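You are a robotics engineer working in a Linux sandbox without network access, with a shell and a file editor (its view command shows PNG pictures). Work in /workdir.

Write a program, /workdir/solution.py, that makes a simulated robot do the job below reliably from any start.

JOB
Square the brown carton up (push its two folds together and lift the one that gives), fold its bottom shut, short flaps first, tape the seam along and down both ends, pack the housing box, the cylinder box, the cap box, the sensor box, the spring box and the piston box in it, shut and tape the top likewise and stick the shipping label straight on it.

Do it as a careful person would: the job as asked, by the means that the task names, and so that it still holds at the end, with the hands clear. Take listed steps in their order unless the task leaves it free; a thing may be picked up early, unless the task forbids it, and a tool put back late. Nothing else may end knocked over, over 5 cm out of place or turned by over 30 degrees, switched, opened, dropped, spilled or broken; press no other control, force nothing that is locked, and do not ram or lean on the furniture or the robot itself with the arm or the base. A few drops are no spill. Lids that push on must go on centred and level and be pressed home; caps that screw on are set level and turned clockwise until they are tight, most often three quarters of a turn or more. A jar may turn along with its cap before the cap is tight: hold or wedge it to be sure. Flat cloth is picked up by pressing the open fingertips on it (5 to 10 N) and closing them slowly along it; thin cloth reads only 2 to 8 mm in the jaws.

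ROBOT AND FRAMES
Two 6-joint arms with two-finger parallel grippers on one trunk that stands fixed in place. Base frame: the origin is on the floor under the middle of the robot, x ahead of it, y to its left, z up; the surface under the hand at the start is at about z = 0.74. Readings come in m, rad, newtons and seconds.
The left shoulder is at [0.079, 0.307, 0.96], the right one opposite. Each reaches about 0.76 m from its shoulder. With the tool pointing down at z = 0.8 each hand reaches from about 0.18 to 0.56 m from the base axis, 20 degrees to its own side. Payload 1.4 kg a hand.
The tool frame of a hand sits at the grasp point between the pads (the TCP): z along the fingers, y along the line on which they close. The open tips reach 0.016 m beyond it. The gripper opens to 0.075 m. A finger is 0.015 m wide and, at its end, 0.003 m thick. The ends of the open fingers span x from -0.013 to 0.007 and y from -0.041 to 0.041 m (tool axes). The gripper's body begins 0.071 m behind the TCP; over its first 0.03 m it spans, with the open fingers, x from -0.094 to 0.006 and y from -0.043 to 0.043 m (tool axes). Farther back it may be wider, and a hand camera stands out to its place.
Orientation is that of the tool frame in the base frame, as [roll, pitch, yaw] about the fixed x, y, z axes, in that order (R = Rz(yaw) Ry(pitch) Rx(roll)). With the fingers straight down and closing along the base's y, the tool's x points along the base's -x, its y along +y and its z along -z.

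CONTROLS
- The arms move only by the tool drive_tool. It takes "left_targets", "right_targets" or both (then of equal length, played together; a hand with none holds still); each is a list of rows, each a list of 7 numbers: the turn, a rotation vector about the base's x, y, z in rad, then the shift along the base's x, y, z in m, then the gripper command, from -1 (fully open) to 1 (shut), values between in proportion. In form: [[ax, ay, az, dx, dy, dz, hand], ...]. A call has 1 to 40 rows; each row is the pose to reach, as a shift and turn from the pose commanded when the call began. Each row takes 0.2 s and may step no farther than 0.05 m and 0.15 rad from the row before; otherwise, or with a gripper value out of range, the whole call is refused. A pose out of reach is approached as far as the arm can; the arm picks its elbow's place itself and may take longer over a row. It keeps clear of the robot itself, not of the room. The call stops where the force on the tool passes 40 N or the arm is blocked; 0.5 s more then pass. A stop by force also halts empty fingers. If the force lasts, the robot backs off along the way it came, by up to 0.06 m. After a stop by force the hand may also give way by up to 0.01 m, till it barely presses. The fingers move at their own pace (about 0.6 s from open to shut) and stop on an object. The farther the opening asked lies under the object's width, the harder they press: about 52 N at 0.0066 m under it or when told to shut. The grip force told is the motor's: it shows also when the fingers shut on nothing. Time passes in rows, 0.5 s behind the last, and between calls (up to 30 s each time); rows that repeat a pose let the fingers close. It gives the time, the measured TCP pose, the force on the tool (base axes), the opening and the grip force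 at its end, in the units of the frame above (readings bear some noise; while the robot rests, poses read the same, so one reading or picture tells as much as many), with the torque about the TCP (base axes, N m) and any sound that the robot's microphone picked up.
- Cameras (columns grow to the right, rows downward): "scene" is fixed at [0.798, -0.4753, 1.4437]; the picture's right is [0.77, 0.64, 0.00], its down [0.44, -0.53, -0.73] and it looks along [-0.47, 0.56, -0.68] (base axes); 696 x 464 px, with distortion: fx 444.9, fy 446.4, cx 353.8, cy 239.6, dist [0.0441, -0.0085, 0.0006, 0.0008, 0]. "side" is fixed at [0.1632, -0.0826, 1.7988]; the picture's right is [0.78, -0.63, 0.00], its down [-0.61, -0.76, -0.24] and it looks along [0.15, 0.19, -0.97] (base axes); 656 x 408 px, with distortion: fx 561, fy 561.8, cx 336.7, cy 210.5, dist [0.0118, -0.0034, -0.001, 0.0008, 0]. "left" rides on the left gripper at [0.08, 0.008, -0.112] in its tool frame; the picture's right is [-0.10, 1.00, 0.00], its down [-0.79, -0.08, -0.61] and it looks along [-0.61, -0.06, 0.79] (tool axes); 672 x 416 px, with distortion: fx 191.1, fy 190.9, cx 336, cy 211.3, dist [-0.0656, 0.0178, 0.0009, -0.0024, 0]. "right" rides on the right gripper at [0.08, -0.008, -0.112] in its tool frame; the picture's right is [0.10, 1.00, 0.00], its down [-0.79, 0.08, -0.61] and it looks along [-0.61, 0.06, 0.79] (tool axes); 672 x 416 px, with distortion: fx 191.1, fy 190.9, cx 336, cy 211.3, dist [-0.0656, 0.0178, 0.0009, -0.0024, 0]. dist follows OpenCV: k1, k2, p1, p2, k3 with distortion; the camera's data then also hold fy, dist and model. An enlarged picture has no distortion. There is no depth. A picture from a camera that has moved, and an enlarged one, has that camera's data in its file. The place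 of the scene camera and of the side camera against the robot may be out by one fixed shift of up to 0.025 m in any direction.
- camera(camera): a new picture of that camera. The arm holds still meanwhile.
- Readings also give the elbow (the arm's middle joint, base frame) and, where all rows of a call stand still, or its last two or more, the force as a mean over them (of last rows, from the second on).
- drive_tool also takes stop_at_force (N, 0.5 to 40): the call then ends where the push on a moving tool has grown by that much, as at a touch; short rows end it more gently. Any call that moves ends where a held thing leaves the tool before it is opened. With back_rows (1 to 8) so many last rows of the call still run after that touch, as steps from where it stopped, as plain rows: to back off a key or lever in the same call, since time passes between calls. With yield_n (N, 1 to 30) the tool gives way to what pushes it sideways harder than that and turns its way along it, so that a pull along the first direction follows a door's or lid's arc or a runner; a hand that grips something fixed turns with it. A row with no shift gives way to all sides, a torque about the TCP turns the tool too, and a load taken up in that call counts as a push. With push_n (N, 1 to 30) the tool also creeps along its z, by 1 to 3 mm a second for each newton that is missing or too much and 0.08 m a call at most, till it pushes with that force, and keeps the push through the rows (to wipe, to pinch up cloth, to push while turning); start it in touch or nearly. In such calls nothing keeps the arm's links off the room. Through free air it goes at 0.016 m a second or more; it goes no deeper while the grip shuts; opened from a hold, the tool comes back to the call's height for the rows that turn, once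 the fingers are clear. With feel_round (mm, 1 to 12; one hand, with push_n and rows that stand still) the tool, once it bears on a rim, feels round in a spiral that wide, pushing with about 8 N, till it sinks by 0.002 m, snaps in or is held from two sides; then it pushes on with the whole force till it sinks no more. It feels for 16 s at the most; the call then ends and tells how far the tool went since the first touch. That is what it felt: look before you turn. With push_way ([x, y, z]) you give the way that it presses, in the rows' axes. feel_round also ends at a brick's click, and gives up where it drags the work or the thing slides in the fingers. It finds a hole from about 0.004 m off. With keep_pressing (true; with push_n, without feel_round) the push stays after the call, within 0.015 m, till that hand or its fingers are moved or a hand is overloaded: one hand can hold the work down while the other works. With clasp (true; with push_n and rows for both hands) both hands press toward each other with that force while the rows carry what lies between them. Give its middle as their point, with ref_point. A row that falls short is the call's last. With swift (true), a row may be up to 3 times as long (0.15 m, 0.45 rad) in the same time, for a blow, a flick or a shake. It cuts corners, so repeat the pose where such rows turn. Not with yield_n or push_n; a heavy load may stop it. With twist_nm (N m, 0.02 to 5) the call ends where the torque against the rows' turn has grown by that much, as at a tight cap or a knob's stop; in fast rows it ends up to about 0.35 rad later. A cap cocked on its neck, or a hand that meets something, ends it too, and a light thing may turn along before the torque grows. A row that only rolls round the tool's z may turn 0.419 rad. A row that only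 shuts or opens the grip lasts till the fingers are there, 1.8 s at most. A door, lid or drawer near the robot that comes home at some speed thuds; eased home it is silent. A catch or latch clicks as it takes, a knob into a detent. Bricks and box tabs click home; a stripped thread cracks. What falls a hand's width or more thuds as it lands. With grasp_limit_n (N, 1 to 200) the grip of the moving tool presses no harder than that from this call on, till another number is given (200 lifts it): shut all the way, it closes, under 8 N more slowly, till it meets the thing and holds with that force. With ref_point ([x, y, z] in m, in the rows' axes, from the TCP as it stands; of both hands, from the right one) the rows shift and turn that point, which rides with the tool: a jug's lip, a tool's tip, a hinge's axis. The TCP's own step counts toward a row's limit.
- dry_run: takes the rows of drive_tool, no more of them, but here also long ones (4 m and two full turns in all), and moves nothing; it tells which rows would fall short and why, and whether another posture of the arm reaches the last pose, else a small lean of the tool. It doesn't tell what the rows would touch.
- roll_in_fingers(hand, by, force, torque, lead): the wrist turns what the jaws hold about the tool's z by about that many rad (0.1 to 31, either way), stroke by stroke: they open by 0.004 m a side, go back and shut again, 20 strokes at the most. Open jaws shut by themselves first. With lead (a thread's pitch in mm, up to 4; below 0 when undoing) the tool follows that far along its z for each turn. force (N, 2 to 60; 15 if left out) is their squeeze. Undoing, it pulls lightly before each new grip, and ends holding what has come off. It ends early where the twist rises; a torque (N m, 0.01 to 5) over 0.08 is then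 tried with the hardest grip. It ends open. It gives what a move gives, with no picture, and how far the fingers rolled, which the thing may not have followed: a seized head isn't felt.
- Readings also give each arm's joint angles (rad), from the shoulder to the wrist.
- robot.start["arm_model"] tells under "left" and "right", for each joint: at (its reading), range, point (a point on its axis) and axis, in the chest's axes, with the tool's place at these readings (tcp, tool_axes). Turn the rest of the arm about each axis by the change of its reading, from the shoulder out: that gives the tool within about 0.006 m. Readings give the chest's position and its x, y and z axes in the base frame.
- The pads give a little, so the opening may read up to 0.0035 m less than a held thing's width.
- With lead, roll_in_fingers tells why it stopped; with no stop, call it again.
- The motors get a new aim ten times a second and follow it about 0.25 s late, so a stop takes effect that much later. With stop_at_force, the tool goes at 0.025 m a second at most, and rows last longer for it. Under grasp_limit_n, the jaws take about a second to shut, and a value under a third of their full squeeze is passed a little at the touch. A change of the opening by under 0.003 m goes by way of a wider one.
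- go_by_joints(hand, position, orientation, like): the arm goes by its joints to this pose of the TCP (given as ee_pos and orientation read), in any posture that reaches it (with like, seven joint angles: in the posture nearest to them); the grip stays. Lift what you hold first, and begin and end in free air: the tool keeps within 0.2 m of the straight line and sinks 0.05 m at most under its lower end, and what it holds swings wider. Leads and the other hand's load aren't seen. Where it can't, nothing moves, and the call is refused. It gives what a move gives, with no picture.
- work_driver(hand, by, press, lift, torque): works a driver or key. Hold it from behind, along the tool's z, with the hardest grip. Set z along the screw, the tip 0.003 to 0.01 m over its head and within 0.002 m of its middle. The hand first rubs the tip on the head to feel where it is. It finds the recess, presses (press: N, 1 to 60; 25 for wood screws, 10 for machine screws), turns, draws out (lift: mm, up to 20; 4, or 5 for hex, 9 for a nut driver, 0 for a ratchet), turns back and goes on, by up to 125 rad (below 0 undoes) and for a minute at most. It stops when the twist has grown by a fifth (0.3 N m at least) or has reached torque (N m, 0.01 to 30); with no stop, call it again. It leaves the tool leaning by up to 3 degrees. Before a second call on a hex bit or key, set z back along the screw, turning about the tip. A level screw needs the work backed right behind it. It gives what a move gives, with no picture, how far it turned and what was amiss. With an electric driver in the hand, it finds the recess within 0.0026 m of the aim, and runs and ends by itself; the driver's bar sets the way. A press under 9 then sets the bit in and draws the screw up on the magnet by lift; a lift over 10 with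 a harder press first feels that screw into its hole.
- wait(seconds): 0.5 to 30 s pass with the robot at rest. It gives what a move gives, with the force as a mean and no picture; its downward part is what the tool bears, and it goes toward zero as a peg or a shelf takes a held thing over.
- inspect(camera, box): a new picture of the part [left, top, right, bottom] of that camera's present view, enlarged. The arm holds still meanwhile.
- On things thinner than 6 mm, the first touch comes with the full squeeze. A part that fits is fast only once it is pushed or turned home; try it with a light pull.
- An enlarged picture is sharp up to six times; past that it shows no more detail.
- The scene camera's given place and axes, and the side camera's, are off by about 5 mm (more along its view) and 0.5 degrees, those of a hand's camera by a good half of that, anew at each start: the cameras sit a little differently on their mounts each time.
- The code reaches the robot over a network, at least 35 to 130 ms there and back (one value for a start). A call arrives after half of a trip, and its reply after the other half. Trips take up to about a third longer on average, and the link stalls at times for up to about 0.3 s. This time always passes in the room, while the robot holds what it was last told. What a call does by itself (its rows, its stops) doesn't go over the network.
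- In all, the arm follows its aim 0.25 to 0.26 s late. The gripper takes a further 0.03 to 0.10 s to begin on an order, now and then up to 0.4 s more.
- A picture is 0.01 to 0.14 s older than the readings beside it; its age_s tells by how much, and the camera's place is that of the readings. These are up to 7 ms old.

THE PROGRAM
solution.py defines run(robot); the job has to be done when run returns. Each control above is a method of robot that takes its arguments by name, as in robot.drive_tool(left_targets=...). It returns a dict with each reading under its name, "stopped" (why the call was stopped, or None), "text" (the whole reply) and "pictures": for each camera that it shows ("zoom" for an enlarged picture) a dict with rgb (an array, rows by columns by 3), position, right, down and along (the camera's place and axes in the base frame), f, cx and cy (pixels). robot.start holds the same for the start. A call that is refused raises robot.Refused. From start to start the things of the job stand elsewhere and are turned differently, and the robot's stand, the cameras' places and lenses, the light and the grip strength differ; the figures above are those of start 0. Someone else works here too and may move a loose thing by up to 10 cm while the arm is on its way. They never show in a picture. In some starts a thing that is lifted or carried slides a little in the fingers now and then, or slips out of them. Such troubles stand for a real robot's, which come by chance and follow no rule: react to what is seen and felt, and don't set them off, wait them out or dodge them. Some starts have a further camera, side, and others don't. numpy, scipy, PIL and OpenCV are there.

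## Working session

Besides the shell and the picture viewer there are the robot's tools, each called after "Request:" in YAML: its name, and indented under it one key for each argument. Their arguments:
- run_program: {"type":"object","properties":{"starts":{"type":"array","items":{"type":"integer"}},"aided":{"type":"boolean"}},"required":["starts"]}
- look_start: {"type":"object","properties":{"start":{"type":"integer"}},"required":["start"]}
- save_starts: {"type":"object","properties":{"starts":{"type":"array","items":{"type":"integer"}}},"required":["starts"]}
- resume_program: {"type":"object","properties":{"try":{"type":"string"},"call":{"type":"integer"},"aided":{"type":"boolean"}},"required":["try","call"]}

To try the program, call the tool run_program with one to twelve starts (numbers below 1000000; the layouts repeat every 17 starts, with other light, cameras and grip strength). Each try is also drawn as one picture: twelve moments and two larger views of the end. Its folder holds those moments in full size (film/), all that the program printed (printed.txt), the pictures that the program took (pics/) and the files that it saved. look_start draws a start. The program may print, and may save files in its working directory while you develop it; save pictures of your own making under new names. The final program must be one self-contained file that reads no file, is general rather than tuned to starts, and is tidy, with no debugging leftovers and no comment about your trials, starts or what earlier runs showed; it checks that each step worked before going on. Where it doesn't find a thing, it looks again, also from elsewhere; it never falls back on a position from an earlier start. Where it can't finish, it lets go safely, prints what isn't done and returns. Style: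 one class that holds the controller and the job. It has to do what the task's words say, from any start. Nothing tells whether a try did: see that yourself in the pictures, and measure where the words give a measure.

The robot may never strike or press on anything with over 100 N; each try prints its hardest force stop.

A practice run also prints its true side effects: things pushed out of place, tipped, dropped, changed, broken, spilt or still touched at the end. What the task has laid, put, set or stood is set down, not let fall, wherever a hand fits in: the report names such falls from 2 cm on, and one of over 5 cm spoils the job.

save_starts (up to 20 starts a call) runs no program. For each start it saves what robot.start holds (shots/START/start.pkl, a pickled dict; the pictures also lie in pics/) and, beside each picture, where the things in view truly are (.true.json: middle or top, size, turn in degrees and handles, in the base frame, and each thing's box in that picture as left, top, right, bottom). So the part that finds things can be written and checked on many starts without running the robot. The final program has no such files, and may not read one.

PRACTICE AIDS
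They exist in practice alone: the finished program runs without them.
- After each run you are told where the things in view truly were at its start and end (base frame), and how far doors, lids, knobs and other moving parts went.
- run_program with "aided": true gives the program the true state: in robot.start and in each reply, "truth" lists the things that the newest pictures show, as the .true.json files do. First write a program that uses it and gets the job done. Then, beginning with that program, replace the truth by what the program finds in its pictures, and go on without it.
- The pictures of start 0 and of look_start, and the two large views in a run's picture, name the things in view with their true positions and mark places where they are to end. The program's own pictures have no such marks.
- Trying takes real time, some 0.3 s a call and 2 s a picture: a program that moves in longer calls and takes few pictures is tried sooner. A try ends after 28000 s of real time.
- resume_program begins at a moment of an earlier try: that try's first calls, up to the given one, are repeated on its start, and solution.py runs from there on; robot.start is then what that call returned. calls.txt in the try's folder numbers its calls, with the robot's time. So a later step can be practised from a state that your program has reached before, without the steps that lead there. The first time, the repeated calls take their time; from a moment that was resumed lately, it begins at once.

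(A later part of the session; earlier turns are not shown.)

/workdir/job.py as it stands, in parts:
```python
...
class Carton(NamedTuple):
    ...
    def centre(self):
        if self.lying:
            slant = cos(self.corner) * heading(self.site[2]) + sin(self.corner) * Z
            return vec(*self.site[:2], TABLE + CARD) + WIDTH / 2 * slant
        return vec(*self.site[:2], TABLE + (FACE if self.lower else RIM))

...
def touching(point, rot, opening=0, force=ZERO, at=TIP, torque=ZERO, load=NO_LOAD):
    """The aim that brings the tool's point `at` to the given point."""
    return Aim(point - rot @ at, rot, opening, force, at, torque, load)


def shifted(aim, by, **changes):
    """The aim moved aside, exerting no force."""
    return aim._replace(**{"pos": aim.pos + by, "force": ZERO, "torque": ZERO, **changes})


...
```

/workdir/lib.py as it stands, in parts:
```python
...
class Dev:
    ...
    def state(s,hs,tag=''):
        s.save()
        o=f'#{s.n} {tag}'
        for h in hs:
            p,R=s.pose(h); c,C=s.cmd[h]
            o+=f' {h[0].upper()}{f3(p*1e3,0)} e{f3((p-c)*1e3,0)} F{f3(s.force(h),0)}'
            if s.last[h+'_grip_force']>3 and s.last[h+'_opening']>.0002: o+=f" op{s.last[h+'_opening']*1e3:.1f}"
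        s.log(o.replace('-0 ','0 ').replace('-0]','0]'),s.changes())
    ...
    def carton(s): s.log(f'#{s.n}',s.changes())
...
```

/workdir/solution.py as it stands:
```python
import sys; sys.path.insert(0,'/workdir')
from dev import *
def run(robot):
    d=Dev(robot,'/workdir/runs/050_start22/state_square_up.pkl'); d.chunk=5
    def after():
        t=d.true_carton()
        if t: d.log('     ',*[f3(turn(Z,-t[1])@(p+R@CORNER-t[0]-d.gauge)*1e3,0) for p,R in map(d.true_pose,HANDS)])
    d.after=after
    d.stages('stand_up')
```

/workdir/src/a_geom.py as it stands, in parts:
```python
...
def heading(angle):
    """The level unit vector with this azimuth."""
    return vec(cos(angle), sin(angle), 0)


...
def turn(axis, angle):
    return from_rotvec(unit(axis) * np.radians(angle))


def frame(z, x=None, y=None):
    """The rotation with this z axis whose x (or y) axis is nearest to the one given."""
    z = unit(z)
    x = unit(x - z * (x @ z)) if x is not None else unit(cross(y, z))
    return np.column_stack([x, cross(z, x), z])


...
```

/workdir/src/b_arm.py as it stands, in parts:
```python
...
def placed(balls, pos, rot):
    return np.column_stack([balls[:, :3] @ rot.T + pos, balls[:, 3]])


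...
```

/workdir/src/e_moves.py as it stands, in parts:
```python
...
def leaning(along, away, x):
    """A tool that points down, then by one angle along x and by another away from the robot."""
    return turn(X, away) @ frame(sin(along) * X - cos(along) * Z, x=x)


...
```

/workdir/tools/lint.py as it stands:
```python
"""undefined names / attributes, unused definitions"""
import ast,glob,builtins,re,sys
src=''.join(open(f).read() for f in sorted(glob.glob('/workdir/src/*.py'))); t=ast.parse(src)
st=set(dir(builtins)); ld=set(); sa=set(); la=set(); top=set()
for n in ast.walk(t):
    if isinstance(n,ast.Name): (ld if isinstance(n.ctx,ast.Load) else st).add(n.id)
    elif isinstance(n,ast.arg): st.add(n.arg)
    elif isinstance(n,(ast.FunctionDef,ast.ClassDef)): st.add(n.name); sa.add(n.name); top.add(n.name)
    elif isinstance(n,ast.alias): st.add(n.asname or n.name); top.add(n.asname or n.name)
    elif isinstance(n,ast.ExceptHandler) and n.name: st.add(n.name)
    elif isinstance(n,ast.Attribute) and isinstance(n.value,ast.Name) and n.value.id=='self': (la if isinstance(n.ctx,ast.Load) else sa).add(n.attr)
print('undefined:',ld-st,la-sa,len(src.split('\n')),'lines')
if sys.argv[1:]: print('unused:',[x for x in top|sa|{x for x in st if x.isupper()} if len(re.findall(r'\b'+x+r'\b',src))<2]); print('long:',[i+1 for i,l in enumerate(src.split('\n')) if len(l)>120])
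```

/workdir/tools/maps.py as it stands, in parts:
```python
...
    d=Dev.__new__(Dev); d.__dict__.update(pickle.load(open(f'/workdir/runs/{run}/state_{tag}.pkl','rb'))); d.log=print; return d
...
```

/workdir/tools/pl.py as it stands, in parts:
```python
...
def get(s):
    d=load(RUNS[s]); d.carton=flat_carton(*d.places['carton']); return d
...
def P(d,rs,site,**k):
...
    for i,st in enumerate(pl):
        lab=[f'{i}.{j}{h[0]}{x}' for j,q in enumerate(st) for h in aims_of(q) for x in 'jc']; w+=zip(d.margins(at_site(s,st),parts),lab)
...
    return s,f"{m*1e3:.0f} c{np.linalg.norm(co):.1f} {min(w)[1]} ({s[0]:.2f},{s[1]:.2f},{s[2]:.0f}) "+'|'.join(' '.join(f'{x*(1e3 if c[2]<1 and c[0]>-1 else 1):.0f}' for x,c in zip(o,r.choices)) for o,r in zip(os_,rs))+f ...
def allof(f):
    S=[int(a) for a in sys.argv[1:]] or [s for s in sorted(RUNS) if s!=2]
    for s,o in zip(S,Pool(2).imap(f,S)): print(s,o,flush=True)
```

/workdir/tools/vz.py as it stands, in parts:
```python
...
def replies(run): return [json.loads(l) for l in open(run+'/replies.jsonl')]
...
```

```bash
cd /workdir && for r in 025 026 036 037; do echo "--- $r"; cat runs/${r}_start10/solution.py; done; cat tools/pl.py /tmp/t1.py tools/ed.py
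```

```text
--- 025
import sys; sys.path.insert(0,'/workdir')
from lib import *
def run(robot):
    d=Dev(robot,(20,101)); d.cam('side')
    c,C=cframe(d); u=unit(C[:,0]*[1,1,0]); v=np.cross(Z,u)
    RL=frame(.5*u-.87*Z,x=-u); RR=frame(-.4*u+.45*v-.8*Z,x=-v)
    H=c+.075*v+.0455*Z-.06*u; pl=H+.06*Z+.002*v
    def P(t,F=6):
        r=np.interp(t,[30,90],[.058,.05]); t=np.radians(t); nr=np.sin(t)*Z-np.cos(t)*v
        p=c-.075*v+.0455*Z+r*(np.sin(t)*v+np.cos(t)*Z)+.007*nr+.035*u
        return (*d.loaded('right',*tipat(p,RR),-F*nr,p),1)
    x=P(-20,0)
    d.go(left=[(pl+.05*Z,RL,0),(pl,),(pl,RL,1)],right=[(A([.33,-.14,1.0]),),(x[0]+.02*Z,RR,1),x],v=.02,hold=3)
    def Q(t,F=0): T=about(u,t); return d.loaded('left',H+T@(.06*Z+.002*v),T@RL,-4*Z-F*v,H,.35*u-F*.08*Z)
    d.go(left=[Q(15),Q(31)],w=.08,tag='far')
    for t in(0,20,45,70,90): d.go(right=P(t),left=Q(31,5*np.cos(np.radians(t))),v=.01,tag=f'to{t}')
    d.go(right=P(90,11),v=.01); d.cam('scene')
    def S(t,F=5):
        t=np.radians(t); nr=np.sin(t)*Z+np.cos(t)*v; p=H+.052*(np.cos(t)*Z-np.sin(t)*v)+.0035*nr+.003*Z
        return (*d.loaded('left',*tipat(p-.023*v,RL),-F*nr,p-.023*v*np.sin(t)**4),g_of(.046))
    d.go(left=[(None,None,g_of(.046))]*2+[S(30,3)],v=.01)
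    for t in(45,60,75,90): d.go(left=S(t),v=.01,tag=f'far{t}')
    d.go(left=S(90,15),v=.01,hold=2,tag='hold')
    d.go(right=[P(90,0),(x[0]+.02*Z,),(A([.28,-.3,.95]),DOWN,-1)],v=.02,tag='back')
    d.cam('right'); g=d.truth['red tape gun']; G=Rz(g['yaw'])
    Rg=frame([np.sin(.349),0,-np.cos(.349)],x=X); pg=A([-.045,-.0175,-.005]); p=A(g['centre'])+G@pg
    d.go(right=[(p+.08*Z,G@Rg,-1),(p,)],hold=2,v=.03); d.go(right=(p,None,1),hold=4); d.go(right=(p+.16*Z,),v=.02)
    d.mem.update(pg=pg,Rg=Rg); d.cam('scene'); cframe(d,(c,C)); d.save()
--- 026
import sys; sys.path.insert(0,'/workdir')
from lib import *
def run(robot):
    d=Dev(robot,(25,111))
    c,C=cframe(d); u=unit(C[:,0]*[1,1,0]); v=np.cross(Z,u)
    RL=frame(.5*u-.87*Z,x=-u); RR=frame(-.4*u+.45*v-.8*Z,x=-v)
    H=c+.075*v+.0455*Z-.06*u; pl=H+.06*Z+.002*v
    def P(t,F=6):
        r=np.interp(t,[30,90],[.058,.05]); t=np.radians(t); nr=np.sin(t)*Z-np.cos(t)*v
        p=c-.075*v+.0455*Z+r*(np.sin(t)*v+np.cos(t)*Z)+.007*nr+.035*u
        return (*d.loaded('right',*tipat(p,RR),-F*nr,p),1)
    x=P(-20,0)
    def Q(t): T=about(u,t); return d.loaded('left',H+T@(.06*Z+.002*v),T@RL,-3*Z,H,.45*u)
    for t in(45,62): d.go(left=Q(t),w=.08,tag='far')
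    def S(t,tilt,op,F=10):
        R=about(u,tilt)@RL; t=np.radians(t); nr=np.sin(t)*Z+np.cos(t)*v; p=H+.008*u+.048*(np.cos(t)*Z-np.sin(t)*v)+.0035*nr+.003*Z*(1-tilt/62)
        m=p-op/2*about(u,tilt)@v
        return (*d.loaded('left',*tipat(m,R),-F*nr,p if F<12 else m),g_of(op))
    for a in((62,55,.015),(64,40,.03),(68,20,.045),(75,0,.05),(90,0,.05)): d.go(left=S(*a),v=.01,tag=f'far{a}')
    d.go(left=S(90,0,.05,18),v=.01,hold=2,tag='hold')
    d.go(right=[P(90,0),(x[0]+.02*Z,),(A([.28,-.3,.95]),DOWN,-1)],v=.02,tag='back')
    d.cam('scene'); d.carton(); d.cam('right'); g=d.truth['red tape gun']; G=Rz(g['yaw'])
    Rg=frame([np.sin(.349),0,-np.cos(.349)],x=X); pg=A([-.045,-.0175,-.005]); p=A(g['centre'])+G@pg
    d.go(right=[(p+.08*Z,G@Rg,-1),(p,)],hold=2,v=.03); d.go(right=(p,None,1),hold=4); d.go(right=(p+.16*Z,),v=.02)
    d.mem.update(pg=pg,Rg=Rg); d.cam('scene'); cframe(d,(c,C)); d.save()
--- 036
import sys; sys.path.insert(0,'/workdir')
from lib import *
def run(robot):
    d=Dev(robot,(35,158))
    c,C=A([.397,-.060,.861]),Rz(-69); u=unit(C[:,0]*[1,1,0]); v=np.cross(Z,u); E=c+.1135*u+.049*Z
    def P(s,z,tilt,Fs=0,Fz=0): return gunP(d,E-(s-.008)*u+(z-np.interp(tilt,[35,90],[-.006,.003]))*Z,-u,tilt,-Fs*u+Fz*Z)
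    def rep():
        r,G=roller(d); g=d.truth['red tape gun']; e=A(g['centre'])-(r-G@ROL)
        d.log('    roller s,v,z',f3(A([-u,v,Z])@(r-E)*1e3,0),'tilt %.0f'%np.degrees(np.arctan2(-G[2,0],G[:,0]@u)),'true-read',f3(A([-u,v,Z])@e*1e3,0))
    for s,z,a,b in((.225,-.01,-1,-1),(.21,-.025,-1.5,-1),(.195,-.042,-1.5,-1)):
        d.go(right=P(s,z,35,a,b),v=.005,hold=1); rep()
    zo(d,'side',E-.227*u,.12)
    for t,s in((55,.205),(70,.21),(88,.21)): d.go(right=P(s,-.046,t,0,-1),v=.01,w=.07,hold=1); rep()
    d.go(right=P(.25,-.04,90),v=.01); rep()
    p,R=d.pose("right")
    d.go(right=[(p+[0,0,.09],R),(p+[0.03,-.25,.1],R)])
    T=E-.19*u-.03*Z
    R=frame([.1,-.75,-.65],x=-X)
    d.go(left=[(A([.4,.35,.95]),DOWN,-1),(T-.12*R[:,2]-.03*R[:,0],R)])
    c=d.cam('left'); uv=project(c,T)[0]; d.zoom('left',[uv[0]-105,uv[1]-70,uv[0]+105,uv[1]+70])
    d.save()
--- 037
import sys; sys.path.insert(0,'/workdir')
from lib import *
def run(robot):
    d=Dev(robot,(36,168))
    c,C=cframe(d,([.416,-.108,.861],Rz(-68))); u=unit(C[:,0]*[1,1,0]); v=np.cross(Z,u)
    S=pickle.load(open('/workdir/runs/026_start10/state.pkl','rb')); p,R=min((pickle.loads(S[k])[0]['right'] for k in S if k>120),key=lambda a:a[0][2])
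    T=np.cross(R@d.mem['Rg'].T@(A([.01,0,0])-d.mem['pg']),4.3*Z)
    d.go(left=(A([.33,.25,.95]),DOWN,1),right=[(A([.3,-.35,1.0]),),d.loaded('right',p+.1*Z,R,4.3*Z,T=T),d.loaded('right',p+.01*Z,R,4.3*Z,T=T)])
    d.go(right=(p,R),v=.005,hold=2); d.go(right=(p,R,-1),hold=3); d.go(right=(p+.15*Z,))
    def K(m,gap,F):
        o={}
        for h,s in(('right',-1),('left',1)):
            n=s*u; R=frame(np.sin(.7)*n-np.cos(.7)*Z+.45*v,x=-v); at=m-n*(.1135+gap)
            o[h]=(*d.loaded(h,at-R@A([.007,0,.016])-.002*n,R,F*n,at),1)
        return o
    m=c-.03*v-.06*Z
    d.go(**seq([K(m+.14*Z,.03,0),K(m,.02,0)]),v=.03)
    d.go(**K(m,0,3),v=.005,hold=2); d.cam('scene')
    for z in(.03,.06,.08,.10,.125):
        d.go(**K(m+z*Z,0,3),v=.005,hold=2); cframe(d,(c,C)); zo(d,'scene',c,.2)
    for z in(.08,.05):
        d.go(**K(m+z*Z,0,3),v=.005,hold=2); cframe(d,(c,C)); zo(d,'scene',c,.2)
    d.go(**K(m+.05*Z,.03,0),v=.01); d.go(**K(m+.17*Z,.05,0)); d.cam('scene'); cframe(d,(c,C))
    d.save()
import sys; sys.path.insert(0,'/workdir/tools')
from maps import *
from multiprocessing import Pool
def get(s):
    d=load(RUNS[s]); d.carton=flat_carton(*d.places['carton']); return d
def spy(r,o):
    def f(*a): o[:]=a; return r.steps(*a)
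    return Recipe(f,r.choices)
def P(d,rs,site,**k):
    os_=[[] for r in rs]; t=time.time(); m,s,pl,co=d.plan([spy(r,o) for r,o in zip(rs,os_)],site,**k); parts=planes(d.obstacles(k.get('without',('carton',)))); w=[]
    for i,st in enumerate(pl):
        lab=[f'{i}.{j}{h[0]}{x}' for j,q in enumerate(st) for h in aims_of(q) for x in 'jc']; w+=zip(d.margins(at_site(s,st),parts),lab)
    if k.get('roaming'): w+=zip(d.footing(rim_balls(k['roaming']),s,parts),('things','room','edge'))
    return s,f"{m*1e3:.0f} c{np.linalg.norm(co):.1f} {min(w)[1]} ({s[0]:.2f},{s[1]:.2f},{s[2]:.0f}) "+'|'.join(' '.join(f'{x*(1e3 if c[2]<1 and c[0]>-1 else 1):.0f}' for x,c in zip(o,r.choices)) for o,r in zip(os_,rs))+f' {time.time()-t:.0f}s'
def allof(f):
    S=[int(a) for a in sys.argv[1:]] or [s for s in sorted(RUNS) if s!=2]
    for s,o in zip(S,Pool(2).imap(f,S)): print(s,o,flush=True)
import sys; sys.path.insert(0,'/workdir/tools')
from pl import *
def one(s):
    d=get(s); R=[squaring(),ROLL_UP,pinching(90)]
    o=P(d,R,d.carton.site)[1]
    if int(o.split()[0])<3: o+='\n   -> '+P(d,R,d.carton.site,roaming=d.carton)[1]
    return o
allof(one)
def sub(f,a,b):
    f='/workdir/'+(f if f.endswith('.py') else [x for x in __import__('glob').glob('src/*.py',root_dir='/workdir') if f in x][0]); s=open(f).read(); assert s.count(a)==1,(f,a,s.count(a)); open(f,'w').write(s.replace(a,b))
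def cut(f,a,b,new=''):
    """replace from a up to (not including) b; b=None: to the end"""
    f='/workdir/'+(f if f.endswith('.py') else [x for x in __import__('glob').glob('src/*.py',root_dir='/workdir') if f in x][0]); s=open(f).read(); assert s.count(a)==1,(f,a,s.count(a)); i=s.index(a); j=s.index(b,i+1) if b else len(s); open(f,'w').write(s[:i]+new+s[j:]); return s[i:j]
```

```bash
cd /workdir && grep -n "def gunR" -A14 lib.py | cut -c1-220; for r in 027 034 035; do echo "--- $r"; sed -n 4,30p runs/${r}_start10/solution.py | grep -v "d.log\|def rep\|r,G=roller" | cut -c1-220; done; cat tools/fake.py /tmp/t2.py | cut -c1-200; grep -n "def \|RUNS" tools/maps.py | cut -c1-200
```

```text
177:def gunR(t,tilt):
178-    a=np.radians(tilt); gx=-t*np.cos(a)-Z*np.sin(a); gy=-t*np.sin(a)+Z*np.cos(a); return np.c_[gx,gy,np.cross(gx,gy)]
179-def zo(d,cam,P,half):
180-    if cam not in d.mem:
181-        import os; n=os.getcwd().split('start')[-1] if not MOCK else 10; f=f'/workdir/shots/{n}/pics/000_{cam}'; d.mem[cam]={**json.load(open(f+'.json')),'shape':cv2.imread(f+'.png').shape[:2]}
182-    c=d.mem[cam]; u,v=project(c,P)[0]; H,W=c['shape']
183-    s=half*c['f']/np.dot(A(P)-c['position'],c['along'])
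184-    return d.zoom(cam,[max(0,u-s*1.5),max(0,v-s),min(W,u+s*1.5),min(H,v+s)])
185-
186-CP={'':(0,.0767,0),'left wall':(-.1117,0,0),'right wall':(.1117,0,0),'back wall':(0,-.0767,0)}
187-for _s,_p in(('left',(-.1117,0,.042)),('right',(.1117,0,.042)),('front',(0,.0767,.0455)),('back',(0,-.0767,.0455))):
188-    CP[_s+' top flap']=_p; CP[_s+' bottom flap']=(_p[0],_p[1],-_p[2])
189-MOCK=False
190-def cframe(d,ex=None):
191-    """centre, [u v w] of the erected carton from fresh truth"""
--- 027
    d=Dev(robot,(26,126))
    c,C=cframe(d); u=unit(C[:,0]*[1,1,0]); v=np.cross(Z,u); E=c+.1135*u+.049*Z
    def P(s,z,tilt,Fs=0,Fz=0): return gunP(d,E-s*u+z*Z,-u,tilt,-Fs*u+Fz*Z)
    d.go(right=[(A([.33,-.3,1.0]),d.cmd['right'][1]) if 0 else P(-.10,.0,70),P(-.03,-.035,90)],v=.03,w=.1); rep()
    d.go(right=P(-.012,-.035,90,6),v=.006,hold=3); rep(); zo(d,'scene',E,.09)
    d.go(right=P(-.012,-.0,90,5,2),v=.005,hold=2); rep(); zo(d,'scene',E,.09)
    d.go(right=[P(-.008,.008,90,4,-2),P(0,.012,90,2,-5),P(.05,.012,90,2,-7)],v=.005,hold=2); rep(); zo(d,'scene',E,.09)
    d.cam('scene'); cframe(d,(c,C)); d.save()
--- 034
    d=Dev(robot,(28,136))
    c,C=A([.367,.023,.861]),None; u=unit([.28,-.96,0]); v=np.cross(Z,u); E=c+.1135*u+.049*Z
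    def P(s,z,tilt,Fs=0,Fz=0): return gunP(d,E-(s-.006)*u+(z-np.interp(tilt,[40,90],[-.004,.004]))*Z,-u,tilt,-Fs*u+Fz*Z)
    d.go(left=(A([.19,.43,.97]),DOWN))
    d.go(right=[P(.14,.012,65,1,-4)],v=.008); rep()
    d.go(right=[P(.21,.012,38,1,-4)],v=.008); rep()
    for s,z,a,b in((.227,.012,1,-2),(.242,.008,1,-1),(.241,0,0,-1),(.239,-.015,-1,-1),(.239,-.03,-1.5,-1),(.239,-.042,-1.5,-1)):
        d.go(right=P(s,z,35,a,b),v=.005,hold=1); rep()
    for t,s in((55,.244),(70,.25),(85,.253)): d.go(right=P(s,-.046,t,0,-3),v=.01,w=.07,hold=1); rep()
    d.go(right=P(.28,-.05,85),v=.01); rep()
    p,R=d.pose("right")
    d.go(right=[(p+[0,0,.09],R),(p+[0.03,-.35,.1],R)])
    T=A([.345,.12,.88])
    R=frame([.1,-.75,-.65],x=-X)
    d.go(left=[(A([.4,.35,.95]),DOWN,-1),(T-.12*R[:,2]-.03*R[:,0],R)])
    d.cam('scene')
    c=d.cam('left'); uv=project(c,T)[0]; d.zoom('left',[uv[0]-105,uv[1]-70,uv[0]+105,uv[1]+70])
    d.save()
--- 035
    d=Dev(robot,(34,151))
    c,C=cframe(d,([.397,-.058,.861],Rz(-69))); u=unit(C[:,0]*[1,1,0]); v=np.cross(Z,u); E=c+.1135*u+.049*Z
    def P(s,z,tilt,Fs=0,Fz=0): return gunP(d,E-(s-.008)*u+(z-np.interp(tilt,[35,90],[-.006,.003]))*Z,-u,tilt,-Fs*u+Fz*Z)
    d.go(left=[(A([.4,.35,.95]),DOWN,-1),(A([.19,.43,.97]),DOWN)])
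    d.go(right=[P(.1,.05,60),P(.1,.02,60)]); rep()
    d.go(right=[P(.1,.012,60,0,-5)],v=.004,hold=2); rep()
    d.go(right=[P(.21,.012,38,1,-4)],v=.008); rep()
    for s,z,a,b in((.227,.012,1,-2),(.242,.008,1,-1),(.241,0,0,-1),(.239,-.015,-1,-1),(.239,-.03,-1.5,-1),(.239,-.042,-1.5,-1)):
        d.go(right=P(s,z,35,a,b),v=.005,hold=1); rep()
    zo(d,'side',E-.227*u,.12)
    for t,s in((55,.244),(70,.25),(85,.253)): d.go(right=P(s,-.046,t,0,-1),v=.01,w=.07,hold=1); rep()
    d.go(right=P(.28,-.05,85),v=.01); rep()
    p,R=d.pose("right")
    d.go(right=[(p+[0,0,.09],R),(p+[0.03,-.25,.1],R)])
    T=E-.227*u-.03*Z
    R=frame([.1,-.75,-.65],x=-X)
    d.go(left=[(A([.4,.35,.95]),DOWN,-1),(T-.12*R[:,2]-.03*R[:,0],R)])
    c=d.cam('left'); uv=project(c,T)[0]; d.zoom('left',[uv[0]-105,uv[1]-70,uv[0]+105,uv[1]+70])
    d.save()
"""kinematic stand-in robot, for catching errors offline"""
import sys; sys.path.insert(0,'/workdir')
from dev import *
class Fake:
    Refused=ValueError
    def __init__(s,start): s.start=start; s.st={**start,'text':'','stopped':None}; s.rows=0
    def drive_tool(s,**k):
        s.st=dict(s.st)
        for h in HANDS:
            if h+'_targets' in k:
                T=np.array(k[h+'_targets']); T0=np.r_[[np.zeros(7)],T]
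                assert len(T)<=40 and np.linalg.norm(np.diff(T0[:,3:6],axis=0),axis=1).max()<=.05 and max(np.linalg.norm(to_rotvec(from_rotvec(a[:3])@from_rotvec(b[:3]).T)) for a,b in zip(T0,T0[1:]))<
                r=T[-1]; s.st[h+'_ee_pos']=s.st[h+'_ee_pos']+r[3:6]; s.st[h+'_orientation']=Rotation.from_matrix(from_rotvec(r[:3])@Rotation.from_euler('xyz',s.st[h+'_orientation']).as_matrix()).as_eu
        s.st['time_s']+=.2*len(T)+.6; return s.st
    def camera(s,**k): return s.st
    def wait(s,**k): return s.st
class Dry(Dev):
    """no vision: everything is as expected"""
    def look(s,c): return None
    def move(s,*st): super().move(*(x._replace(grips=None) for x in st))
    def watch(s,*a): return []
    def fit_carton(s,views,c,w): return c,.9
    def note(s,*a): return ''
    def update(s,*a,**k): return True
def dry(run,tag='re'):
    os.makedirs(f'/tmp/mock/{run}',exist_ok=True); os.chdir(f'/tmp/mock/{run}')
    d=Dry(None,f'/workdir/runs/{run}/state_{tag}.pkl'); d.robot=Fake({**d.readings,'pictures':{}})
    if tag=='re': d.carton=flat_carton(*d.places['carton'])
    d.sent={h:d.read_pose(h) for h in HANDS}; d.aims={h:Aim(*d.true_pose(h),d.aims[h].opening,load=d.aims[h].load) for h in HANDS}; return d
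import sys; sys.path.insert(0,'/workdir/tools')
from pl import *
from fake import dry
def one(s):
    d=dry(RUNS[s]); d.stages('square_up','stand_up','tuck_bottom')
    return ' | '.join(l.strip()[:300] for l in open('log.txt') if not l.startswith(('#','===')))
allof(one)
3:def load(run,tag='re'):
5:RUNS={**{s:f'048_start{s}' for s in(0,1,3,4,5,6,7,9,12,13,14,16)},2:'047_start2',10:'047_start10',15:'047_start15',8:'047_start161'}
7:def px(p): return tuple(np.round([(.75-p[1])*100*K,(.85-p[0])*100*K]).astype(int).tolist())
8:def draw(d):
15:def poly(im,parts,col):
17:def sheet(ims,cols=4,out='/workdir/v/a.png'):
21:    for s in sorted(RUNS):
22:        try: im=draw(load(RUNS[s]))
```

```bash
cd /workdir && cat src/g_survey.py
```

```text
    # ------------------------------------------------------------ survey

    def survey(self):
        """Finds the things, and from many views of them the errors of the arms and cameras."""
        for camera, picture in self.cameras.items():
            self.develop(camera, picture)
        views = []
        self.park("left")
        for hand in ("right", "left"):
            for posture in OVER_MIDDLE + OVER_SIDE:
                self.travel(hand, self.aim_at(hand, posture))
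                views.append(self.look(hand))
            self.park(hand)
        views += [self.look(camera) for camera in self.cameras if camera not in HANDS]
        for hand in HANDS:
            self.find_mount(hand, [view for view in views if view["camera"] == hand])
        for middle in patches(mosaic(views, "card", 0.01), 0.24, self.haunt("carton"), 1):
            found = (self.find("carton", [view], np.linalg.norm(FLOOR - middle, axis=2) < 0.3, 0.72)
                     for view in best_views(views, vec(*middle, TABLE), 0.22, 8))
            self.places["carton"] = next((place for place in found if place is not None), None)
        if self.places.get("carton") is None:
            raise RuntimeError("the flat carton was not found")
        self.calibrate(views)
        for swing in (-0.7, -1.2, 0.3, None):
            for name in THINGS:
                if name not in self.places and (place := self.find(name, views, self.haunt(name))) is not None:
                    self.places[name] = place
            missing = [name for name in THINGS if name not in self.places]
            if not missing:
                break
            if swing is None:
                raise RuntimeError("not found: " + ", ".join(missing))
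            self.map_table(views)
            for hand in HANDS:
                aim = self.aim_at(hand, (swing, 0.1, 1.6, 1.3, 1.57, 0))
                if self.clearance(self.body(hand, aim), None, planes(self.obstacles())) > 0:
                    self.travel(hand, aim)
                    views.append(self.look(hand))
                    self.park(hand)
        self.calibrate(views)
        self.map_table(views)

    def find_mount(self, hand, views):
        """Sets the place of a hand's camera by the open fingertips, which stay dark in all its views."""
        view, errors = views[0], self.errors[hand]
        dark = np.max([each["tone"][..., 2] for each in views], 0) < -0.45
        pos, rot = self.true_pose(hand, view["read"])
        tips = pos + np.array([FINGERTIP, FINGERTIP * (1, -1, 1)]) @ rot.T
        seen = []
        for column, row in project(view, tips).astype(int):
            rows, columns = np.nonzero(dark[row - 22:row + 22, column - 22:column + 22])
            if len(rows) == 0:
                return
            seen.append((column - 22 + columns[rows < rows.min() + 3].mean(), row - 22 + rows.min()))

        def residuals(shift):
            pose = self.camera_pose(view, np.r_[errors[:6], shift, errors[9:]])
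            return np.r_[(project(view, tips, pose) - seen).ravel() / 0.5, shift / 0.004]

        errors[6:9] = least_squares(residuals, np.zeros(3), np.full(3, 1e-4))

    def calibrate(self, views):
        """Takes in one view after another, refining the cameras' errors and the things' places together."""
        doubts = {**{name: ARM_DOUBT if name in HANDS else CAMERA_DOUBT for name in self.errors},
                  **{name: PLACE_DOUBT for name in self.places}, "view": VIEW_DOUBT}
        ends = np.cumsum([len(doubt) for doubt in doubts.values()])
        slots = {name: slice(end - len(doubts[name]), end) for name, end in zip(doubts, ends)}
        state = np.concatenate([*self.errors.values(), *self.places.values(), np.zeros(6)])
        prior = np.diag(np.concatenate(list(doubts.values())) ** 2)
        covariance = prior.copy()
        reaches = (0.015, 0.008, 0.004) if len(self.places) > 1 else (0.05, 0.04, 0.025, 0.012, 0.006)

        def model(x):
            return [part for name in self.places for part in THINGS[name].model(*x[slots[name]])]

        def pose_of(x):
            pos, rot = self.camera_pose(view, x[slots[view["camera"]]])
            return pos + x[-6:-3], from_rotvec(x[-3:]) @ rot

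        for view in views:
            state[-6:], covariance[-6:], covariance[:, -6:] = 0, prior[-6:], prior[:, -6:]
            if view["camera"] not in HANDS:
                place, view["pose"] = state[slots["carton"]], pose_of(state)
                seen = search([view], flat_parts, place[:2], 0.07, place[2:])[0]
                state[slots[view["camera"]]][:2] += place[:2] - seen[1:3]
            x, narrowed, view["share"] = fit([view], model, state, covariance, reaches, pose_of=pose_of)
            if view["share"] > 0.5:
                state, covariance = x, (narrowed + narrowed.T) / 2
        self.places = {name: state[slots[name]] for name in self.places}
        self.carton = flat_carton(*self.places["carton"])
        self.errors = {name: state[slots[name]] for name in self.errors}
        for view in views:
            view["pose"] = self.camera_pose(view, self.errors[view["camera"]])

    def haunt(self, name):
        """The region of FLOOR in which to seek a thing at first."""
        region = np.minimum(*(np.linalg.norm(FLOOR - SHOULDER[hand][:2], axis=2) for hand in HANDS)) < 0.7
        for other, place in self.places.items():
            covered = footprint(THINGS[other].model(*place))
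            region &= covered if name in BOXES and other == "board" else ~covered
        return region

    def map_table(self, views):
        """Maps how far each spot is from the rim of the table, and from walls and tall things."""
        bare = cv2.medianBlur((mosaic(views, "table", 0) > 0.5).astype(np.uint8), 5)
        top = cv2.morphologyEx(bare | footprint(self.obstacles()[1:], 0.01), cv2.MORPH_CLOSE, np.ones((13, 13), np.uint8))
        top = cv2.morphologyEx(top, cv2.MORPH_OPEN, np.ones((5, 5), np.uint8))
        ray = FLOOR / (np.linalg.norm(FLOOR, axis=2, keepdims=True) + 1e-9)
        nearer = sum(on_floor(top, FLOOR * share) for share in np.linspace(0, 1, 40)) > 0
        farther = sum(on_floor(top, FLOOR + ray * step) for step in np.linspace(0, 0.8, 40)) > 0
        room = top | farther & ~nearer | (FLOOR[..., 0] < 0.3) & (np.abs(FLOOR[..., 1]) < 0.47)
        room = cv2.dilate(cv2.morphologyEx(room, cv2.MORPH_CLOSE, np.ones((5, 5), np.uint8)), np.ones((3, 3), np.uint8))
        self.table, self.room = depth_within(top), depth_within(room)
```

```bash
cd /workdir && ls runs/036_start10 runs/036_start10/pics | head -30; python - <<'E'
import json,glob
for f in sorted(glob.glob('shots/10/pics/*.true.json')):
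    T=json.load(open(f)); T=T if isinstance(T,list) else T.get('things',T)
    print(f,[t['name'] for t in T if 'carton' not in t['name']])
    for t in T:
        if 'hose' in t['name'] or 'gun' in t['name']: print(str(t)[:500])
    break
E
grep -i "hose\|tape" runs/036_start10/*.txt | cut -c1-300 | head -8; tail -22 runs/050_start22/log.txt | cut -c1-200
```

```text
runs/036_start10:
calls.txt
film
film.png
log.txt
pics
printed.txt
replies.jsonl
solution.py
state.pkl

runs/036_start10/pics:
214_zoom.json
214_zoom.png
222_left.json
222_left.png
223_zoom.json
223_zoom.png
shots/10/pics/000_left.true.json ['housing box', 'cylinder box', 'cap box', 'sensor box', 'spring box', 'piston box', 'shipping label']
=== square_up call 59 t=198 real=157
   fit2 0.81 [472 32 -95] c86 [0 0 1 -2] err[0 2 0 0]
#64 perform:1316 L R carton[382 43 890 -91 90] lw=84
#65 perform:1316 LF[5 0 -1] R carton[390 45 861 -72 90] lw=62
   fit4 0.27 [470 39 -84] c77 [3 0 8 -2]
   fit4 0.34 [470 36 -79] c61 [2 -1 3 -1]
   fit4 0.08 [473 41 -99] c78 [0 0 1 -2]
   fit4W 0.52 [481 36 -79] c69 [2 1 8 -1]
   fit4W 0.87 [470 32 -72] c62 [2 0 -1 -1]
   fit4W 0.15 [569 24 -99] c78 [1 -1 1 -2]
=== stand_up call 71 t=239 real=189
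   plan tucking pinchin m12 [396 21 -84] 5s
   fit2 0.65 [473 33 -72] c65 [0 1 -1 -2] err[4 2 0 0]
#77 perform:1316 L op2.4 R op2.5 
#78 perform:1316 LF[-7 4 -4] R carton[315 11 861 -83 90] lw=91
   fit4 0.83 [395 21 -83] c92 [1 2 -2 0] err[0 0 0 0]
   fit4 0.13 [470 31 -77] c83 [-1 1 -1 -2] err[75 10 0 7]
   fit2 0.81 [393 21 -84] c91 [0 0 0 0] err[-2 1 0 -1]
#89 perform:1316 Le[-4 6 0] Re[-1 -5 1] carton[313 14 861 -82 90] lbf=172 rbf=172 lw=88
#90 perform:1316 L R lbf=96 rbf=96
   fit4 0.86 [393 23 -82] c89 [97 0 96 0] err[-1 1 0 0]
=== tuck_bottom call 96 t=323 real=248
```

```bash
cd /workdir && python - <<'E'
import json
N={}
for l in open('runs/036_start10/replies.jsonl'):
    r=json.loads(l)
    def walk(x):
        if isinstance(x,dict):
            if 'name' in x: N[x['name']]=x
            for v in x.values(): walk(v)
        elif isinstance(x,list):
            for v in x: walk(v)
    walk(r)
print([k for k in N if 'carton' not in k])
import sys; sys.path.insert(0,'.')
import pickle
S=pickle.load(open('runs/036_start10/state.pkl','rb')); s=pickle.loads(S[max(S)])
for x in s:
    if isinstance(x,dict):
        for k,v in x.items():
            if isinstance(k,str) and ('hose' in k or 'gun' in k or 'label' in k): print(k,str(v)[:420])
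E
```

```text
['housing box', 'cylinder box', 'cap box', 'sensor box', 'spring box', 'piston box', 'shipping label', 'red tape gun', 'order board']
shipping label {'name': 'shipping label', 'centre': [0.48, -0.303, 0.815], 'size': [0.076, 0.114, 0.0], 'yaw': -110.0, 'tilt': 0, 'foot_top_z': [0.814, 0.816]}
red tape gun {'name': 'red tape gun', 'centre': [0.383, -0.238, 1.083], 'size': [0.307, 0.125, 0.058], 'yaw': 154.0, 'tilt': 87, 'foot_top_z': [0.924, 1.241], 'handles': [[0.385, -0.225, 1.177]]}
```

```bash
cd /workdir && cat >> src/e_moves.py <<'E'

def on_far_flap(centre, x, along, angle=0, opening=0, up=0.0, force=ZERO, torque=ZERO):
    """The left hand at the rim of the far long flap, which is folded by this angle."""
    hinge, rot = vec(x, FLANK - CARD / 2, centre + LONG_HINGE), leaning(along, angle, -X)
    pos = hinge + turn(X, angle) @ ((0.06 + up) * Z)
    return Aim(pos, rot, opening, force, rot.T @ (hinge - pos), torque)


def towing(centre):
    """The left hand pinches the upright far flap."""
    def steps(x, along):
        pinch = partial(on_far_flap, centre, x, along, 0)
        return [Step(pinch(0.04, 0.05)), Step(pinch(0.04), pace=0.015), Step(pinch(), hold=4, grips=CARD)]

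    return Recipe(steps, [(-0.08, -0.02, 0.04), (-20, 10, 50)])


HOLD_CHOICES = [(-0.085, -0.07, -0.055), (25, 38, 55)]


def holding_down(centre, x, along, force, angle=90, tilt=0, opening=0.05):
    """The left hand's open fingertips on the far flap, and on both long flaps once they are shut."""
    normal = sin(angle) * Z + cos(angle) * Y
    point = (vec(x + 0.008, FLANK - CARD / 2, centre + LONG_HINGE + 0.003 * (1 - tilt / 62))
             + 0.05 * (cos(angle) * Z - sin(angle) * Y) + CARD * normal)
    aim = touching(point, leaning(along, tilt, -X), opening, -force * normal, CORNER + opening / 2 * Y)
    return aim._replace(at=CORNER) if force > 12 else aim


def shutting(centre):
    """The left hand folds the far flap and backs the carton, the right one folds the near flap."""
    def steps(x, along, right_x, right_along, right_away, right_yaw):
        def near(angle, force, up=0.0):
            normal = sin(angle) * Z - cos(angle) * Y
            point = (vec(right_x, CARD / 2 - FLANK, centre + LONG_HINGE + up) + 0.007 * normal
                     + np.interp(angle, (30, 90), (0.058, 0.05)) * (sin(angle) * Y + cos(angle) * Z))
            return touching(point, leaning(right_along, right_away, heading(right_yaw)), 0, -force * normal)

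        def far(angle, backing=0.0):
            return on_far_flap(centre, x, along, angle, force=vec(0, -backing, -4),
                               torque=vec(0.3 + angle / 400, 0, backing * (x - right_x)))

        down = partial(holding_down, centre, x, along)
        above, *pinch = towing(centre).steps(x, along)
        return [above._replace(right=near(-25, 0, 0.03)), *pinch, Step(far(15), near(-20, 0)), Step(far(33)),
                *(Step(far(33, 5 * cos(angle)), near(angle, 6), 0.01) for angle in (0, 20, 45, 70, 90)),
                Step(far(45), near(90, 11), 0.01), Step(far(62), pace=0.01),
                *(Step(down(10, *how), pace=0.01) for how in ((62, 55, 0.015), (64, 40, 0.03), (68, 20, 0.045),
                                                              (75,), (90,))),
                Step(down(18), pace=0.01, hold=2), Step(right=near(90, 0), pace=0.01), Step(right=near(0, 0, 0.04))]

    return Recipe(steps, HOLD_CHOICES + [(0.02, 0.035, 0.06), (-45, -25, 0), (20, 30, 50), (-130, -90, -30)])


# The right hand's hold on the gun, as a pose in the gun's frame.
GUN_GRASP = vec(-0.045, -0.0175, -0.003), frame(vec(sin(30), 0, -cos(30)), x=X)
GUN_BALLS = np.array([*((x, -0.0175, 0, 0.016) for x in (-0.135, -0.11, -0.085)), (0.12, -0.038, 0, 0.028),
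                      *((0.035 + 0.028 * cos(a), 0.0095 + 0.028 * sin(a), 0, 0.028) for a in range(0, 360, 60))])


def with_gun(point, rot, grasp, force=ZERO, at=ROLLER):
    """The aim that gives the gun this turn and brings a point of it to the given one."""
    pos, back = -grasp[1].T @ grasp[0], grasp[1].T
    load = Load(placed(GUN_BALLS, pos, back), 4.3, pos + back @ (0.01 * X))
    return touching(point, rot @ grasp[1], 0, force, pos + back @ at, load=load)


def taking_gun(grasp=GUN_GRASP):
    """Steps in the frame of the gun's place: takes it by the handle and lifts it."""
    held = with_gun((TABLE + GUN_HEIGHT) * Z, np.eye(3), grasp, at=ZERO)
    empty = held._replace(load=NO_LOAD)
    return [Step(right=shifted(empty, 0.08 * Z, opening=0.06)), Step(right=empty._replace(opening=0.06), pace=0.015),
            Step(right=empty, hold=4, grips=0.02), Step(right=shifted(held, 0.006 * Z), pace=0.005),
            Step(right=shifted(held, 0.08 * Z), pace=0.015)]


def taping(centre, grasp=GUN_GRASP):
    """Rolls tape up the right end, along the seam and down the left end, and cuts it off.

    The left hand holds the flaps till the tape does, and then backs the carton from beside the seam.
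    """
    def roll(x, z, tilt, along=0, up=0, **how):
        aim = with_gun(vec(x, 0, centre + FACE + z), turn(Y, tilt) @ turn(X, 90), grasp, vec(along, 0, up))
        return Step(right=aim, **{"pace": 0.006, **how})

    def steps(x, along, back_x, back_along, back_away, back_yaw):
        hold, out, radius = holding_down(centre, x, along, 18), END + ROLLER_RADIUS, ROLLER_RADIUS
        back = touching(vec(back_x, 0.058, centre + FACE + 0.002), leaning(back_along, back_away, heading(back_yaw)),
                        0, -16 * Z)
        return [roll(out + 0.03, 0.03, 80)._replace(left=hold), roll(out + 0.018, -0.048, 88, pace=0.02),
                roll(out, -0.048, 88, -5, hold=2), roll(out, 0, 88, -4, 1),
                roll(END + 0.7 * radius, 0.7 * radius, 88, -2.5, -2), roll(END, radius, 88, -1, -4),
                roll(0.04, radius, 78, -1, -4),
                Step(shifted(hold, ZERO), pace=0.01), Step(shifted(hold, vec(-0.02, 0.02, 0.04), opening=0)),
                Step(shifted(back, 0.03 * Z)), Step(back, pace=0.01),
                roll(-0.045, radius, 58, -1, -4), roll(-END, radius, 38, -1, -3),
                roll(-END - 0.8 * radius, 0.7 * radius, 36, -0.5, -1.5), roll(-out, -0.002, 36, 0, -1),
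                roll(-out, -0.012, 36, 3, -1), roll(-out, -0.045, 36, 3, -1, hold=1),
                *(roll(-out - spare, -0.046, tilt, 1.5, -1) for tilt, spare in ((55, 0), (72, 0.006), (90, 0.012))),
                roll(-out - 0.022, -0.04, 90), roll(-out - 0.022, 0.05, 90, pace=0.015)]

    return Recipe(steps, HOLD_CHOICES + [(-0.06, 0, 0.03), (-10, 15, 45), (-60, -42, -20), (120, 180, 240)])
E
cat > /tmp/t1.py <<'E'
import sys; sys.path.insert(0,'/workdir/tools')
from pl import *
def one(s):
    d=get(s); o='gun '+P(d,[Recipe(lambda a:taking_gun(),[(0,1,2)])],d.places['gun'],without=('carton','gun'))[1]
    for c in (d.carton._replace(lying=False,corner=90),d.carton._replace(lying=False,corner=90,lower=90)):
        z=c.centre()[2]; o+='\n   '+P(d,[shutting(z),taping(z)],vec(.42,-.07,-35),roaming=c)[1]
    return o
allof(one)
E
python tools/lint.py x; timeout 550 python /tmp/t1.py 0 5 10 13
```

```text
undefined: set() {'site', 'upper', 'lying', 'corner', 'lower'} 1492 lines
unused: ['Packer', '__init__', 'square_up', 'stand_up', 'shutting', 'taking_gun', 'taping', 'tuck_bottom']
long: [218, 1189, 1212, 1251, 1374]
0 gun 25 c0.0 0.1rj (0.25,-0.43,-89) 1 0s
   10 c0.4 1.9lj (0.39,-0.06,-43) -70 38 34 -23 32 -89|-70 38 9 19 -59 196 14s
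   -18 c8.6 1.16rc (0.42,-0.07,-35) -64 36 38 -25 30 -94|-62 33 -0 15 -42 180 17s
5 gun 13 c0.0 0.0rj (0.44,-0.46,-80) 1 0s
   11 c0.1 0.19rj (0.42,-0.07,-39) -70 38 34 -21 32 -87|-70 38 -1 19 -44 185 12s
   12 c0.2 1.9lj (0.48,-0.04,-32) -70 38 36 -22 33 -89|-70 38 12 22 -43 183 22s
10 gun 27 c0.0 0.3rc (0.31,-0.34,-74) 1 0s
   12 c0.1 1.14rc (0.42,-0.06,-37) -70 38 34 -21 33 -87|-70 38 -2 17 -44 185 9s
   -18 c8.6 1.16rc (0.42,-0.07,-35) -62 42 47 -19 40 -43|-65 38 2 14 -42 187 11s
   plan spy.<lo spy.<lo m10 [388 -64 -43] 14s
   plan spy.<lo spy.<lo m-18 [417 -66 -35] 17s
   plan spy.<lo spy.<lo m12 [418 -56 -37] 9s
   plan spy.<lo spy.<lo m-18 [421 -68 -35] 11s
   plan spy.<lo spy.<lo m11 [415 -71 -39] 12s
   plan spy.<lo spy.<lo m12 [480 -42 -32] 22s
   plan spy.<lo spy.<lo m11 [420 -57 -36] 11s
   plan spy.<lo spy.<lo m0 [434 -49 -14] 16s
13 gun 27 c0.0 0.3rc (0.39,-0.36,-93) 1 0s
   11 c0.1 1.14rc (0.42,-0.06,-36) -70 38 33 -22 33 -83|-70 38 -3 17 -42 180 11s
   0 c1.9 1.16rc (0.43,-0.05,-14) -61 43 35 -25 30 -90|-69 41 24 14 -41 170 16s
```

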